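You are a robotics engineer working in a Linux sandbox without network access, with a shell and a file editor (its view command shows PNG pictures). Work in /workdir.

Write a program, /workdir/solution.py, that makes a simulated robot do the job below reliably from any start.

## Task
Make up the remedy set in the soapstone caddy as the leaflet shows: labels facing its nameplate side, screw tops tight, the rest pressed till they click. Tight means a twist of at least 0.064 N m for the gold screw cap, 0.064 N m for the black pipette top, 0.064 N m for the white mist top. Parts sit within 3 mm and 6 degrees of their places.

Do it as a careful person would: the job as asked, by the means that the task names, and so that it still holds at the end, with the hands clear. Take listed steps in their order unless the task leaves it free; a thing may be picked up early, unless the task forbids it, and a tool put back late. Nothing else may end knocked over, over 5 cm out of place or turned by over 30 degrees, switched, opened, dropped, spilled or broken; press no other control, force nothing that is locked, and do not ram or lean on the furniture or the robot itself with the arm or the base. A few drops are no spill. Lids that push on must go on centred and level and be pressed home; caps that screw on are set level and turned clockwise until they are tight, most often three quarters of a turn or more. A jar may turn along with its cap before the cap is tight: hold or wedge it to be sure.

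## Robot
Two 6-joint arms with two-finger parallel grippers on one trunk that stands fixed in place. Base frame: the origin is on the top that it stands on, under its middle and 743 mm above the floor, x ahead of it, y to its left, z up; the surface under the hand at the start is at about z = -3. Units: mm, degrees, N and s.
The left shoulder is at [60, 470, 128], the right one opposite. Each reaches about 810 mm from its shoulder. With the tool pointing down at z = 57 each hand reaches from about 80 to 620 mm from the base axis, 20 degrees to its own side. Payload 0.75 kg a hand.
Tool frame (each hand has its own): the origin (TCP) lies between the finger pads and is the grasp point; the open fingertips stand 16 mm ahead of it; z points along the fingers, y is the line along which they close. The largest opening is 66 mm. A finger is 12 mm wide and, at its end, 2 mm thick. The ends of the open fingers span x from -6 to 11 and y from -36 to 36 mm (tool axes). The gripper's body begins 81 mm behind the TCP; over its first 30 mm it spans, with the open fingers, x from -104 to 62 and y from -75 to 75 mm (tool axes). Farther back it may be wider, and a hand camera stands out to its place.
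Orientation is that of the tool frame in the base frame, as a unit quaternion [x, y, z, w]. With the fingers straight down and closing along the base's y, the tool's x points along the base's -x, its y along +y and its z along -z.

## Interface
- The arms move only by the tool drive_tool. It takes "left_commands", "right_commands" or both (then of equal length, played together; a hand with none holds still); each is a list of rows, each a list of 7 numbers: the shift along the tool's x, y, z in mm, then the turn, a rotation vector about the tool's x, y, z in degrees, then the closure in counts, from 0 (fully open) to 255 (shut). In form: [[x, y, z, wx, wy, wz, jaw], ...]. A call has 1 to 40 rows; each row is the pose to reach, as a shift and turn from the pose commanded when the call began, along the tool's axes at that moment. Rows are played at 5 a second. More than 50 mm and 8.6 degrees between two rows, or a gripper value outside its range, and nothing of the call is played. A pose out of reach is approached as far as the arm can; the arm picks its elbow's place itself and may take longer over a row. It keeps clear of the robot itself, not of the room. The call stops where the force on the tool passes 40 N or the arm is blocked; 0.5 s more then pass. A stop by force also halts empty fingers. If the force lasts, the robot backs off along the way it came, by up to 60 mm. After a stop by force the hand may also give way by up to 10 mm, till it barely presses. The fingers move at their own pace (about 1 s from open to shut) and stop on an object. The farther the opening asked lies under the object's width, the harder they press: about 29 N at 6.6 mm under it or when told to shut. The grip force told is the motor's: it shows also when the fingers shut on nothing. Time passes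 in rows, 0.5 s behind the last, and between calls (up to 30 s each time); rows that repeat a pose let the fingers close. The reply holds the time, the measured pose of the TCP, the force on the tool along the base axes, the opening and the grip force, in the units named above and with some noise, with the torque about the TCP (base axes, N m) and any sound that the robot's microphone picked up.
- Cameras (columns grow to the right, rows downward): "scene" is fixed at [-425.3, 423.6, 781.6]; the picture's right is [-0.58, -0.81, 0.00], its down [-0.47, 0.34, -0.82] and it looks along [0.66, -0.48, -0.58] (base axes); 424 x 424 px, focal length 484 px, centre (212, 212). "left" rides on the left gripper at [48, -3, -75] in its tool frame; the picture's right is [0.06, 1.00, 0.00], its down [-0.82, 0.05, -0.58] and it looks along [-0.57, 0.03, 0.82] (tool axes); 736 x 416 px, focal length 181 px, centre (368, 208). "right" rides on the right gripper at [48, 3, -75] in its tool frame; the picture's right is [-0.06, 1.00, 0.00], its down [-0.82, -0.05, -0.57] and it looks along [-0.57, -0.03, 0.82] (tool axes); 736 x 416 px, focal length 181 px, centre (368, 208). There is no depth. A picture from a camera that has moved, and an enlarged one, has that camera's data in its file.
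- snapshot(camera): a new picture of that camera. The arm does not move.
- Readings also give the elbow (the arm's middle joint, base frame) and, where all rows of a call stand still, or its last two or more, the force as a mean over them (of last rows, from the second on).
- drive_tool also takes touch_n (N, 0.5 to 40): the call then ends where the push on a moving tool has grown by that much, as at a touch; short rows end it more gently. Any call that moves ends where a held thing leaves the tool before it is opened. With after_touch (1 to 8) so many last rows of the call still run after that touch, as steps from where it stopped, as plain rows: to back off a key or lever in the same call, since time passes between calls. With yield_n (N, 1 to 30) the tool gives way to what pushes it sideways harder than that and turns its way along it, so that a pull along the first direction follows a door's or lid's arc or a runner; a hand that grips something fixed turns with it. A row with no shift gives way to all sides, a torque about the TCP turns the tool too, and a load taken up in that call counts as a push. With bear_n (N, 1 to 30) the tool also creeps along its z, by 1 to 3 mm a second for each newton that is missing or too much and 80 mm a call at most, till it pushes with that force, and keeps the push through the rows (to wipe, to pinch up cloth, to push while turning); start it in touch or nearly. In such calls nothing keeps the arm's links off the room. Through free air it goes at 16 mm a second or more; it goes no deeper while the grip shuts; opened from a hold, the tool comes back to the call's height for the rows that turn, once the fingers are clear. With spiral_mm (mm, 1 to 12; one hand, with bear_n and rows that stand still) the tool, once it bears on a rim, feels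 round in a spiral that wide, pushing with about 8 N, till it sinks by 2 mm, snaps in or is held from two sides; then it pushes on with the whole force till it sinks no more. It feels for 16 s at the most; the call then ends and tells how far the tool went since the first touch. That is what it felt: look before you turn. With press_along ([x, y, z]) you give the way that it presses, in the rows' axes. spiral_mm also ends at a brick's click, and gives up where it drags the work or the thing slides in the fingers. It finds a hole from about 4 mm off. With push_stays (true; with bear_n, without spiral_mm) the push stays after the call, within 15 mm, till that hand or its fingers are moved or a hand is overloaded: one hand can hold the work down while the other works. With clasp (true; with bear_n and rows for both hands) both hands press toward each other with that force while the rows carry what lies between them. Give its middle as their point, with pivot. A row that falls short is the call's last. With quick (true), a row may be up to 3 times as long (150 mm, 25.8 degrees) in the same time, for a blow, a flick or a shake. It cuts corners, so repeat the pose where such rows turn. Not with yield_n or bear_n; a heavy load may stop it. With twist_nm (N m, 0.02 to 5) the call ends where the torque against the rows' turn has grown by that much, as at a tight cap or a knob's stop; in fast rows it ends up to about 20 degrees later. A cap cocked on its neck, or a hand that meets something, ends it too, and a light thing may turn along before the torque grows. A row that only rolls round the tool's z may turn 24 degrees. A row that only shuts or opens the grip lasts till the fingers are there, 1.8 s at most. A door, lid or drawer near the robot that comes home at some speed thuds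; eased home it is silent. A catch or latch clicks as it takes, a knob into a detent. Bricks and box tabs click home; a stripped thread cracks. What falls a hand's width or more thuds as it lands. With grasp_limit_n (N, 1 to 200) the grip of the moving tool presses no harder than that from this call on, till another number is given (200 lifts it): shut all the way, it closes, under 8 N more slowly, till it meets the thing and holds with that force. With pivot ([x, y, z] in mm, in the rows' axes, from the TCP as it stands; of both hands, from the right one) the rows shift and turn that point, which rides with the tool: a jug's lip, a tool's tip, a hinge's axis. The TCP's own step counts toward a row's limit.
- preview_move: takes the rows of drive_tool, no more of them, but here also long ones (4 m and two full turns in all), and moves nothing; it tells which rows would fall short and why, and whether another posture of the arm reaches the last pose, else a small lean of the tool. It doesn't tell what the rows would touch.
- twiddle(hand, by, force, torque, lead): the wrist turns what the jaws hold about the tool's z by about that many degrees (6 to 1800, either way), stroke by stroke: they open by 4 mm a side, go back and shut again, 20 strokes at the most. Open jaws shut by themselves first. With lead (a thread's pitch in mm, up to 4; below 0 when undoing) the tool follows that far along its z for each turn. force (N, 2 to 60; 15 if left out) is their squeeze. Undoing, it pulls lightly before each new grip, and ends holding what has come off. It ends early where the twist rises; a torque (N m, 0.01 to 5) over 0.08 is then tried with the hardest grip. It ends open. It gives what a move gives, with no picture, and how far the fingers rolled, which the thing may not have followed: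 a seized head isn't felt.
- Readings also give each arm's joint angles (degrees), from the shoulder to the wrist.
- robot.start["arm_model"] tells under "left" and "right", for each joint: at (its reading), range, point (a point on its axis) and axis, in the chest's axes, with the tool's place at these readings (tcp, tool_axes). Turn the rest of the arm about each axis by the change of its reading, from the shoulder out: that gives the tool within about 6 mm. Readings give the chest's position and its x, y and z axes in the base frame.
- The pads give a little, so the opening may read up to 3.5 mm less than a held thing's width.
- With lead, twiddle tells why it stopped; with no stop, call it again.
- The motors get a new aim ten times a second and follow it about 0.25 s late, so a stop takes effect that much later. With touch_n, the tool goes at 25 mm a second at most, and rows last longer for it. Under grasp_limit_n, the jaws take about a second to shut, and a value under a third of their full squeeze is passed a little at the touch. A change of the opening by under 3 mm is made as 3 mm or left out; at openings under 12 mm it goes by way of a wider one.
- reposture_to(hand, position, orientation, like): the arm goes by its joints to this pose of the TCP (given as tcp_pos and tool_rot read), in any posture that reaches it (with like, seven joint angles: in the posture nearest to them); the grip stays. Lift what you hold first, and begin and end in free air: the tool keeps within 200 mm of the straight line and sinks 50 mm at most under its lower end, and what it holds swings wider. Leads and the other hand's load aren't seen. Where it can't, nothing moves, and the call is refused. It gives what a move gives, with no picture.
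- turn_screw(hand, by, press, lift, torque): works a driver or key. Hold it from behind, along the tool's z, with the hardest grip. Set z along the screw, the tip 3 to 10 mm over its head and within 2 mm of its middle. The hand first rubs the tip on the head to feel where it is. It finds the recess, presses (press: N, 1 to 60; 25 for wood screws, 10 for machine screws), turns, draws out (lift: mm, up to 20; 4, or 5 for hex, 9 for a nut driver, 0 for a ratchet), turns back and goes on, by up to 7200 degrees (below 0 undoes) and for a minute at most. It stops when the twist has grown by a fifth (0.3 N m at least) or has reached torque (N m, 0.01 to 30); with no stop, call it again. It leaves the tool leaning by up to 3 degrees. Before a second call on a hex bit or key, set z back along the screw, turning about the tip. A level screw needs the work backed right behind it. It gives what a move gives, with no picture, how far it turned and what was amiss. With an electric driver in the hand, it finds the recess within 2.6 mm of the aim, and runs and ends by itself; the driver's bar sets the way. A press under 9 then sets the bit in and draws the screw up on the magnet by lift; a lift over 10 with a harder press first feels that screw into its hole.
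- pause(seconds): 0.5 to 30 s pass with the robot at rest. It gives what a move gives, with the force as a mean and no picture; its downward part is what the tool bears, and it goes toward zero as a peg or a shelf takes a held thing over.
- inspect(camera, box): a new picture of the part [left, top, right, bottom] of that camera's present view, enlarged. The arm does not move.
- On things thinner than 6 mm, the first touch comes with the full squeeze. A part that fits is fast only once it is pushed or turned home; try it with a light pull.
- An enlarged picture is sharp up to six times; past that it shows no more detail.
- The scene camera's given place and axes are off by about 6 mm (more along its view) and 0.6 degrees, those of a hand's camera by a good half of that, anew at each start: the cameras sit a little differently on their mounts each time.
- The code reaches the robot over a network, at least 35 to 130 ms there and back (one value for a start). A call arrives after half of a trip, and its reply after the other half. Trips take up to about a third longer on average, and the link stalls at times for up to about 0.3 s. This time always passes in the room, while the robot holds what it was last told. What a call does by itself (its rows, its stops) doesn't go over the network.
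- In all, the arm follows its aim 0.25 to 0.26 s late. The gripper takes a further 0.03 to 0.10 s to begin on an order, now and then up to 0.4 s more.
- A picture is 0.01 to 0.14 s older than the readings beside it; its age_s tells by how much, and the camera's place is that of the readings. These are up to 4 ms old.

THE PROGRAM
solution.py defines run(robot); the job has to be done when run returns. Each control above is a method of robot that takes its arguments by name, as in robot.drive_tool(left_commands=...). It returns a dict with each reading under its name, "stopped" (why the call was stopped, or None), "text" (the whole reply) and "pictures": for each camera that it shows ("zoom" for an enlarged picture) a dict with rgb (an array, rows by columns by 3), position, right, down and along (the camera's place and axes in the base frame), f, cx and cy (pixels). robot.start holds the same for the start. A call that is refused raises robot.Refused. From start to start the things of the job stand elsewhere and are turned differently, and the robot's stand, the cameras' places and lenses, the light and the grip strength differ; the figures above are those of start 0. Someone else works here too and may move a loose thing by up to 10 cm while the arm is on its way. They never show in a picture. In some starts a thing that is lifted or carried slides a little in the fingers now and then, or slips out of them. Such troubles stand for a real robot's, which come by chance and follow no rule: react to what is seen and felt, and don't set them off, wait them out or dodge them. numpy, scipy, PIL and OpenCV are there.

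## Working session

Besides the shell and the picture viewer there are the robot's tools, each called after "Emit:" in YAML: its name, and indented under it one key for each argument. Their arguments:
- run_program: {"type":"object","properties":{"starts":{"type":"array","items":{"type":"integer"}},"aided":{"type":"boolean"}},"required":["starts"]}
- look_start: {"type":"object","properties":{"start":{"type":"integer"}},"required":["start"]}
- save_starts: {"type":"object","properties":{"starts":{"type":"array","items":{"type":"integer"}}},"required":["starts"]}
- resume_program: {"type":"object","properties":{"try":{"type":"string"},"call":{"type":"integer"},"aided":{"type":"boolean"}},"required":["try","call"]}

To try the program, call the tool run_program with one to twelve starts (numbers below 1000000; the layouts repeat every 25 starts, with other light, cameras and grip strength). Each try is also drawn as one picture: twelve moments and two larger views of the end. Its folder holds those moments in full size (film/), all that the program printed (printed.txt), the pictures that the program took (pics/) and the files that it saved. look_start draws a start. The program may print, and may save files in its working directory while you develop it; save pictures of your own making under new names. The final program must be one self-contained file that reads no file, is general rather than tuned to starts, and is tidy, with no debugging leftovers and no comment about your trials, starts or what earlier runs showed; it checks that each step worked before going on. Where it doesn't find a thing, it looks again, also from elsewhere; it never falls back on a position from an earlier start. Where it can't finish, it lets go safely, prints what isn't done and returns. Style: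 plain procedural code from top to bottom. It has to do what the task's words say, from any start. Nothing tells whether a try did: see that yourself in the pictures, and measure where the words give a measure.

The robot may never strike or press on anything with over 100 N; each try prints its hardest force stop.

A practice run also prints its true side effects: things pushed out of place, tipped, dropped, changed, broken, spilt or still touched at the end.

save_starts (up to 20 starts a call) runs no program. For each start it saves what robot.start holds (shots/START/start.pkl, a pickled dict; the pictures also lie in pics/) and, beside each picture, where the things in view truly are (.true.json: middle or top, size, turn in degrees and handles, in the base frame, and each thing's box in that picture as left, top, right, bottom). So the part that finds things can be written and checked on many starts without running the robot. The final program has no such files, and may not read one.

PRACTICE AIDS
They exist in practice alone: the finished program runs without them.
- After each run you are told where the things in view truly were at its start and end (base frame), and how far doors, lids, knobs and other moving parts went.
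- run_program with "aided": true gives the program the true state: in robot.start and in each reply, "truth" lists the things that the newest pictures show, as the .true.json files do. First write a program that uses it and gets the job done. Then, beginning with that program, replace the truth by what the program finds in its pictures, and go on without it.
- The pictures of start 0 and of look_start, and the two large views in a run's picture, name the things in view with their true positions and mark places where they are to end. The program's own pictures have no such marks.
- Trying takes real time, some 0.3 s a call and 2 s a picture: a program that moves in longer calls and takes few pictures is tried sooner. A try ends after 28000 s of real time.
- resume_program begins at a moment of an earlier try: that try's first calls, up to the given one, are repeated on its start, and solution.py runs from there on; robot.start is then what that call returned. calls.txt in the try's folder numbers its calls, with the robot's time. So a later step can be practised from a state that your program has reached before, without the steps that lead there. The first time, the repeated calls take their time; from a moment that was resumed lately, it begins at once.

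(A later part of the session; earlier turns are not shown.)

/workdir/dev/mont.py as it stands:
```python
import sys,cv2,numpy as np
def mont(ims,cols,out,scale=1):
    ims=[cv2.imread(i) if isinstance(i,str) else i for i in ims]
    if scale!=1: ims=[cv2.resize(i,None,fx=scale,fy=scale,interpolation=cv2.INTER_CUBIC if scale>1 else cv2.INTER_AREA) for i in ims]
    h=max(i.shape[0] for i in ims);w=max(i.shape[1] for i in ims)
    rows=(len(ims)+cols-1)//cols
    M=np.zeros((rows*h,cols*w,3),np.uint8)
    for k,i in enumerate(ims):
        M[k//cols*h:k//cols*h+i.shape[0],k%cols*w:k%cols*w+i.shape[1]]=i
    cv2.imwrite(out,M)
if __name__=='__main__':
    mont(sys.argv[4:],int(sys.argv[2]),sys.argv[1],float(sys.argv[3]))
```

Emit:
run_program:
  starts: [6]
  aided: true

```text
start 6: the program ran to its end; ended at 1 s after 5 calls; force stops 0; side effects: none; picture: runs/003_start6/film.png
truly, at the start (base frame, mm): soapstone caddy middle [337.0, -99.0, 12.0], turned -78.0 degrees; blue square bottle middle [328.0, 271.0, 37.0], turned -82.0 degrees; green square bottle middle [345.0, 56.0, 27.0], turned 81.0 degrees; red square bottle middle [272.0, 337.0, 29.0], turned -131.0 degrees; open balm tin middle [258.0, 191.0, 15.0], turned -82.0 degrees; roller ball insert middle [187.0, -243.0, 3.0], turned 98.0 degrees; gold screw cap middle [348.0, -442.0, 16.0], turned 44.0 degrees; black pipette top middle [256.0, -168.0, 8.0], turned 1.0 degrees; white mist top middle [377.0, -358.0, 54.0], turned -86.0 degrees; red dust cap middle [309.0, -297.0, 16.0], turned -52.0 degrees; orange tin lid middle [203.0, -146.0, 1.0], turned 75.0 degrees; bottle board middle [298.0, 196.0, -1.0], turned -82.0 degrees; leaflet middle [558.0, -37.0, 128.0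], turned -93.0 degrees; cap holder middle [335.0, -361.0, 26.0], turned -86.0 degrees; purple cloth middle [511.0, 339.0, 13.0], its own corners [[538.0, 380.0, -2.0], [587.0, 261.0, -4.0], [497.0, 362.0, 36.0], [462.0, 435.0, -4.0]], 27% lying open
truly, at the end (base frame, mm): soapstone caddy middle [337.0, -99.0, 12.0], turned -78.0 degrees; blue square bottle middle [328.0, 271.0, 37.0], turned -82.0 degrees; green square bottle middle [345.0, 56.0, 27.0], turned 81.0 degrees; red square bottle middle [272.0, 337.0, 29.0], turned -131.0 degrees; open balm tin middle [258.0, 191.0, 15.0], turned -82.0 degrees; roller ball insert middle [187.0, -243.0, 3.0], turned 98.0 degrees; gold screw cap middle [348.0, -442.0, 16.0], turned 44.0 degrees; black pipette top middle [256.0, -168.0, 8.0], turned 1.0 degrees; white mist top middle [377.0, -358.0, 54.0], turned -86.0 degrees; red dust cap middle [309.0, -297.0, 16.0], turned -52.0 degrees; orange tin lid middle [203.0, -146.0, 1.0], turned 75.0 degrees; bottle board middle [298.0, 196.0, -1.0], turned -82.0 degrees; leaflet middle [558.0, -37.0, 128.0], turned -93.0 degrees; cap holder middle [335.0, -361.0, 26.0], turned -86.0 degrees; purple cloth middle [511.0, 339.0, 13.0], its own corners [[538.0, 380.0, -2.0], [587.0, 261.0, -4.0], [497.0, 362.0, 36.0], [462.0, 435.0, -4.0]], 27% lying open
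ong': array([ 0.3103,  0.0832, -0.947 ]), 'f': 1852.7, 'cx': 386.3, 'cy': 866.8, 'age_s': 0.066, 'rgb': (424, 424, 3)}
dict_keys(['stopped', 'text', '4.24 times; it has an f, cx and cy of its own', 'truth', 'pictures'])
[{'name': 'soapstone caddy', 'centre': [337.0, -99.0, 12.0], 'size': [260.0, 76.0, 34.0], 'yaw': -78.0, 'tilt': 0, 'foot_top_z': [-5.0, 29.0]}, {'name': 'blue square bottle', 'centre': [328.0, 271.0, 37.0], 'size': [30.0, 30.0, 67.0], 'yaw': -82.0, 'tilt': 0, 'foot_top_z': [3.0, 70.0]}, {'name': 'green square bottle', 'centre': [345.0, 56.0, 27.0], 'size': [30.0, 30.0, 67.0], 'yaw': 81.0, 'tilt': 51, 'foot_top_z': [-5.0, 60.0]}, {'name': 'red square bottle', 'centre': [272.0, 337.0, 29.0], 'size': [30.0, 30.0, 67.0], 'yaw': -131.0, 'tilt': 0, 'foot_top_z': [-5.0, 62.0]}, {'name': 'open balm tin', 'centre': [258.0, 191.0, 15.0], 'size': [50.0, 50.0, 24.0], 'yaw': -82.0, 'tilt': 0, 'foot_top_z': [3.0, 27.0]}, {'name': 'roller ball insert', 'centre': [187.0, -243.0, 3.0], 'size': [15.0, 15.0, 23.0], 'yaw': 98.0, 'tilt': 90, 'foot_top_z': [-5.0, 11.0]}, {'name': 'gold screw cap', 'centre': [348.0, -442.0, 16.0], 'size': [24.0, 24.0, 34.0], 'yaw': 44.0, 'tilt': 90, 'foot_top_z': [3.0, 28.0]}, {'name': 'black pipette top', 'centre': [256.0, -168.0, 8.0], 'size': [26.0, 26.0, 87.0], 'yaw': 1.0, 'tilt': 90, 'foot_top_z': [-8.0, 23.0]}, {'name': 'white mist top', 'centre': [377.0, -358.0, 54.0], 'size': [29.0, 29.0, 82.0], 'yaw': -86.0, 'tilt': 0, 'foot_top_z': [13.0, 95.0]}, {'name': 'red dust cap', 'centre': [309.0, -297.0, 16.0], 'size': [25.0, 25.0, 26.0], 'yaw': -52.0, 'tilt': 0, 'foot_top_z': [3.0, 29.0]}, {'name': 'orange tin lid', 'centre': [203.0, -146.0, 1.0], 'size': [57.0, 57.0, 12.0], 'yaw': 75.0, 'tilt': 0, 'foot_top_z': [-5.0, 7.0]}, {'name': 'bottle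 board', 'centre': [298.0, 196.0, -1.0], 'size': [220.0, 160.0, 8.0], 'yaw': -82.0, 'tilt': 0, 'foot_top_z': [-5.0, 3.0]}, {'name': 'leaflet', 'centre': [558.0, -37.0, 128.0], 'size': [420.0, 193.0, 265.0], 'yaw': -93.0, 'tilt': 0, 'foot_top_z': [-5.0, 261.0]}, {'name': 'cap holder', 'centre': [335.0, -361.0, 26.0], 'size': [220.0, 160.0, 62.0], 'yaw': -86.0, 'tilt': 0, 'foot_top_z': [-5.0, 57.0]}, {'name': 'purple cloth', 'centre': [511.0, 339.0, 13.0], 'corners': [[407.0, 359.0, 3.0], [587.0, 261.0, -4.0], [592.0, 332.0, 2.0], [451.0, 441.0, 24.0]], 'top_z': 50.0, 'own_corners': [[538.0, 380.0, -2.0], [587.0, 261.0, -4.0], [497.0, 362.0, 36.0], [462.0, 435.0, -4.0]], 'lies_open': 0.27}]
```

```bash
cd /workdir; ls -R runs/003_start6; cat runs/003_start6/calls.txt; head -c 1500 runs/003_start6/printed.txt; python3 dev/mont.py v/a.png 3 1.5 runs/003_start6/pics/*zoom*.png
```

```text
runs/003_start6:
calls.txt
film
film.png
pics
printed.txt
solution.py

runs/003_start6/film:
00_0s.png
01_0s.png
02_0s.png
03_0s.png
04_0s.png
05_0s.png
06_1s.png
07_1s.png
08_1s.png
09_1s.png
10_1s.png
11_1s.png

runs/003_start6/pics:
000_left.json
000_left.png
000_right.json
000_right.png
000_scene.json
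000_scene.png
001_zoom.json
001_zoom.png
002_zoom.json
002_zoom.png
003_zoom.json
003_zoom.png
004_zoom.json
004_zoom.png
005_zoom.json
005_zoom.png
1 0.1 s inspect
2 0.2 s inspect
3 0.4 s inspect
4 0.5 s inspect
5 0.7 s inspect
4.71 times; it has an f, cx and cy of its own
{'position': array([  -9.2, -200.7, 1006.9]), 'right': array([ 0.2589, -0.9659,  0.    ]), 'down': array([-0.9147, -0.2452, -0.3213]), 'along': array([ 0.3103,  0.0832, -0.947 ]), 'f': 1852.7, 'cx': 386.3, 'cy': 866.8, 'age_s': 0.066, 'rgb': (424, 424, 3)}
dict_keys(['stopped', 'text', '4.24 times; it has an f, cx and cy of its own', 'truth', 'pictures'])
[{'name': 'soapstone caddy', 'centre': [337.0, -99.0, 12.0], 'size': [260.0, 76.0, 34.0], 'yaw': -78.0, 'tilt': 0, 'foot_top_z': [-5.0, 29.0]}, {'name': 'blue square bottle', 'centre': [328.0, 271.0, 37.0], 'size': [30.0, 30.0, 67.0], 'yaw': -82.0, 'tilt': 0, 'foot_top_z': [3.0, 70.0]}, {'name': 'green square bottle', 'centre': [345.0, 56.0, 27.0], 'size': [30.0, 30.0, 67.0], 'yaw': 81.0, 'tilt': 51, 'foot_top_z': [-5.0, 60.0]}, {'name': 'red square bottle', 'centre': [272.0, 337.0, 29.0], 'size': [30.0, 30.0, 67.0], 'yaw': -131.0, 'tilt': 0, 'foot_top_z': [-5.0, 62.0]}, {'name': 'open balm tin', 'centre': [258.0, 191.0, 15.0], 'size': [50.0, 50.0, 24.0], 'yaw': -82.0, 'tilt': 0, 'foot_top_z': [3.0, 27.0]}, {'name': 'roller ball insert', 'centre': [187.0, -243.0, 3.0], 'size': [15.0, 15.0, 23.0], 'yaw': 98.0, 'tilt': 90, 'foot_top_z': [-5.0, 11.0]}, {'name': 'gold screw cap', 'centre': [348.0, -442.0, 16.0], 'size': [24.0, 24.0, 34.0], 'yaw': 44.0, 'tilt': 90, 'foot_top_z': [3.0, 28.0]}, {'name': 'black pipette top', 'centre': [256.0, -168.0, 8.0], 'size': [26.0, 26.0, 87.0], 'ya
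```

View /workdir/v/a.png

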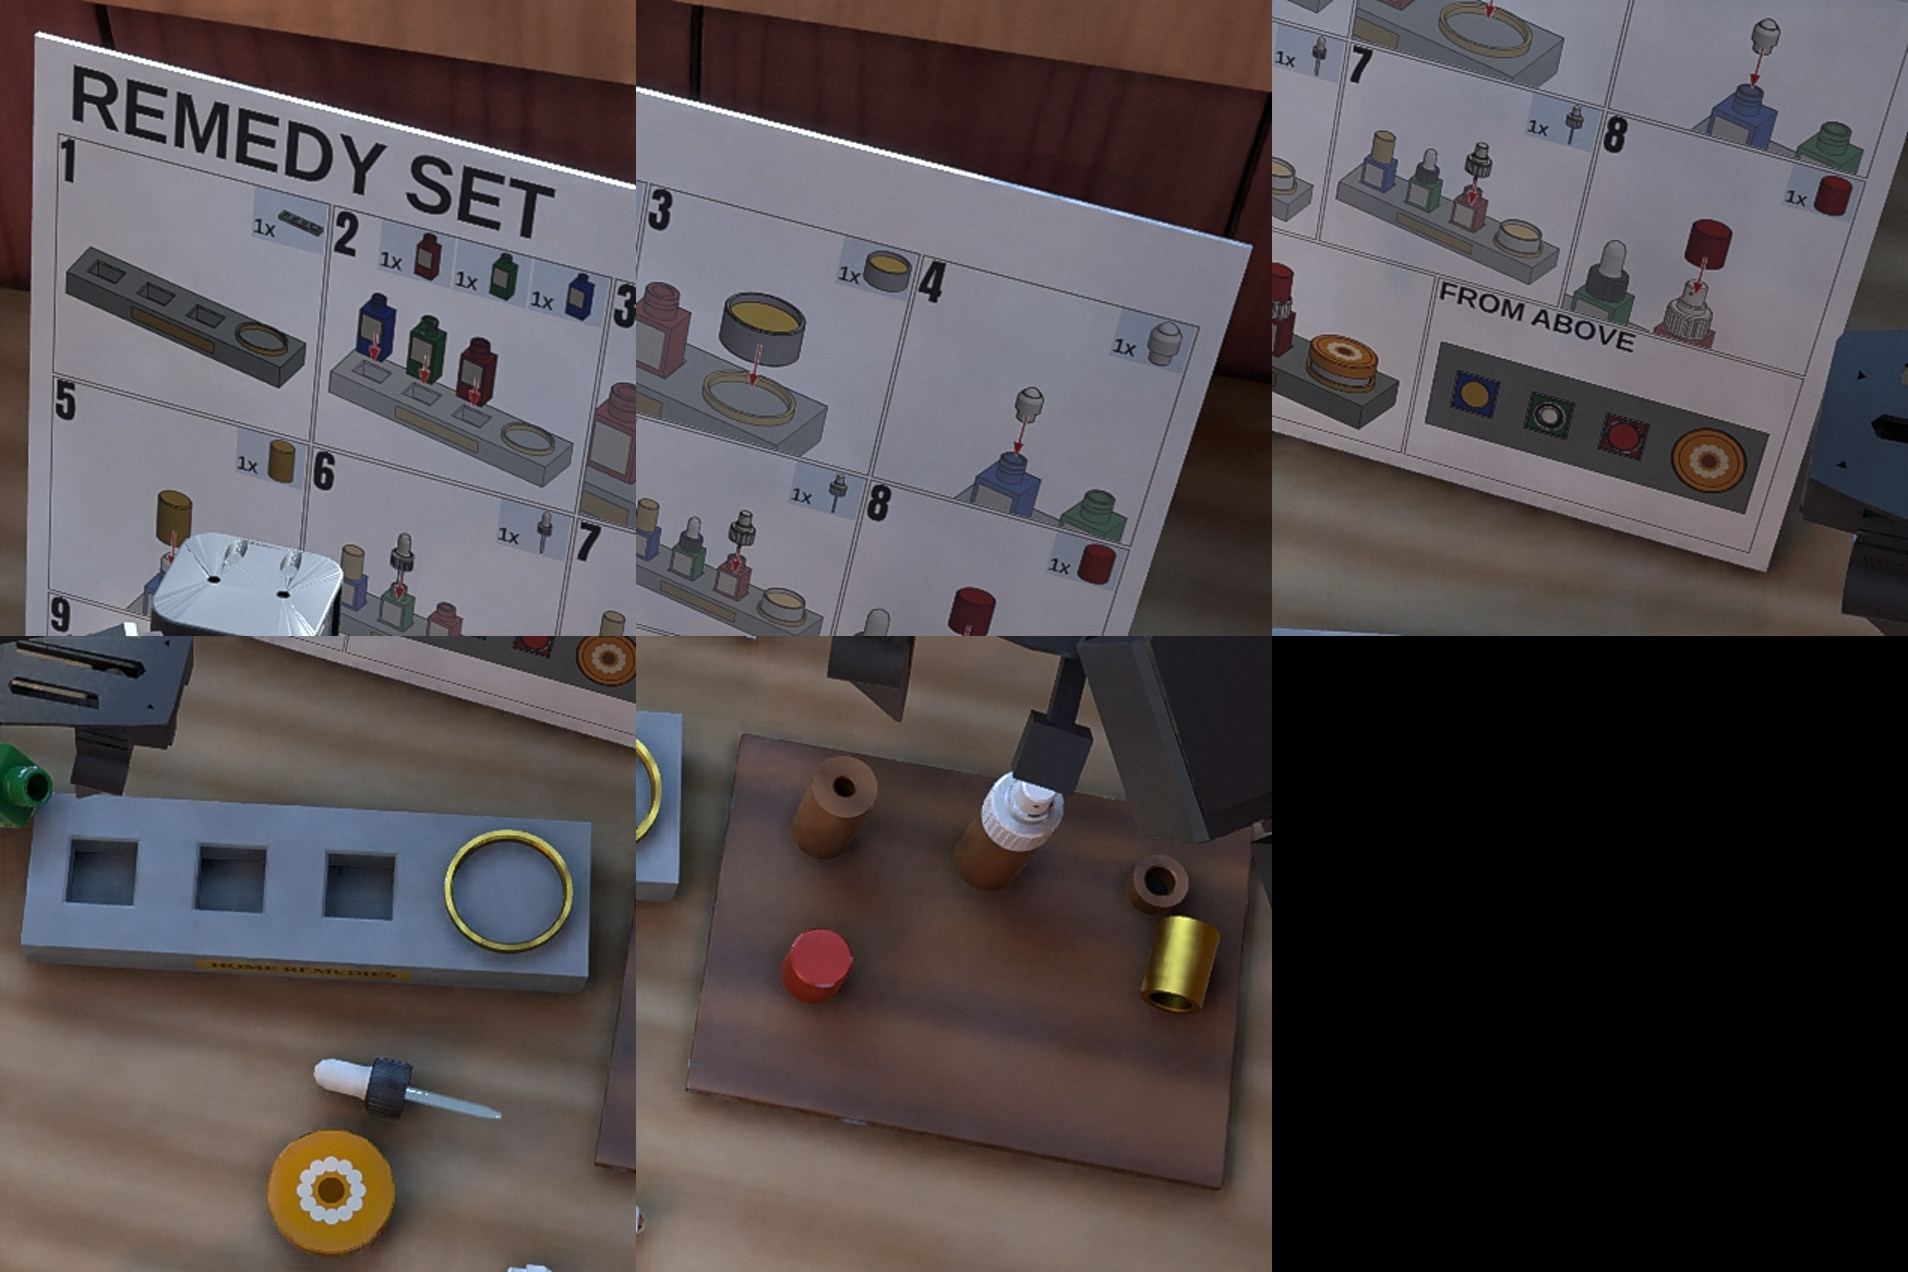

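```bash
cd /workdir; cat > solution.py <<'E'
import numpy as np, cv2
def proj(c,P):
    d=np.array(P,float)-c['position']
    return np.array([c['cx']+c['f']*(d@c['right'])/(d@c['along']),c['cy']+c['f']*(d@c['down'])/(d@c['along'])]), d@c['along']
def run(robot):
    c=robot.start['pictures']['scene']
    T={t['name']:t for t in robot.start['truth']}
    for n,s in (('leaflet',230),('roller ball insert',0),('black pipette top',0),('green square bottle',0)):
        p=T[n]['centre'] if n in T else [560,-70,130]
        u,d=proj(c,p); h=max(35,s*c['f']/d)
        u=np.clip(u,h,424-h)
        robot.inspect(camera="scene",box=[int(u[0]-h),int(u[1]-h),int(u[0]+h),int(u[1]+h)])
E
```

```text
(no output)
```

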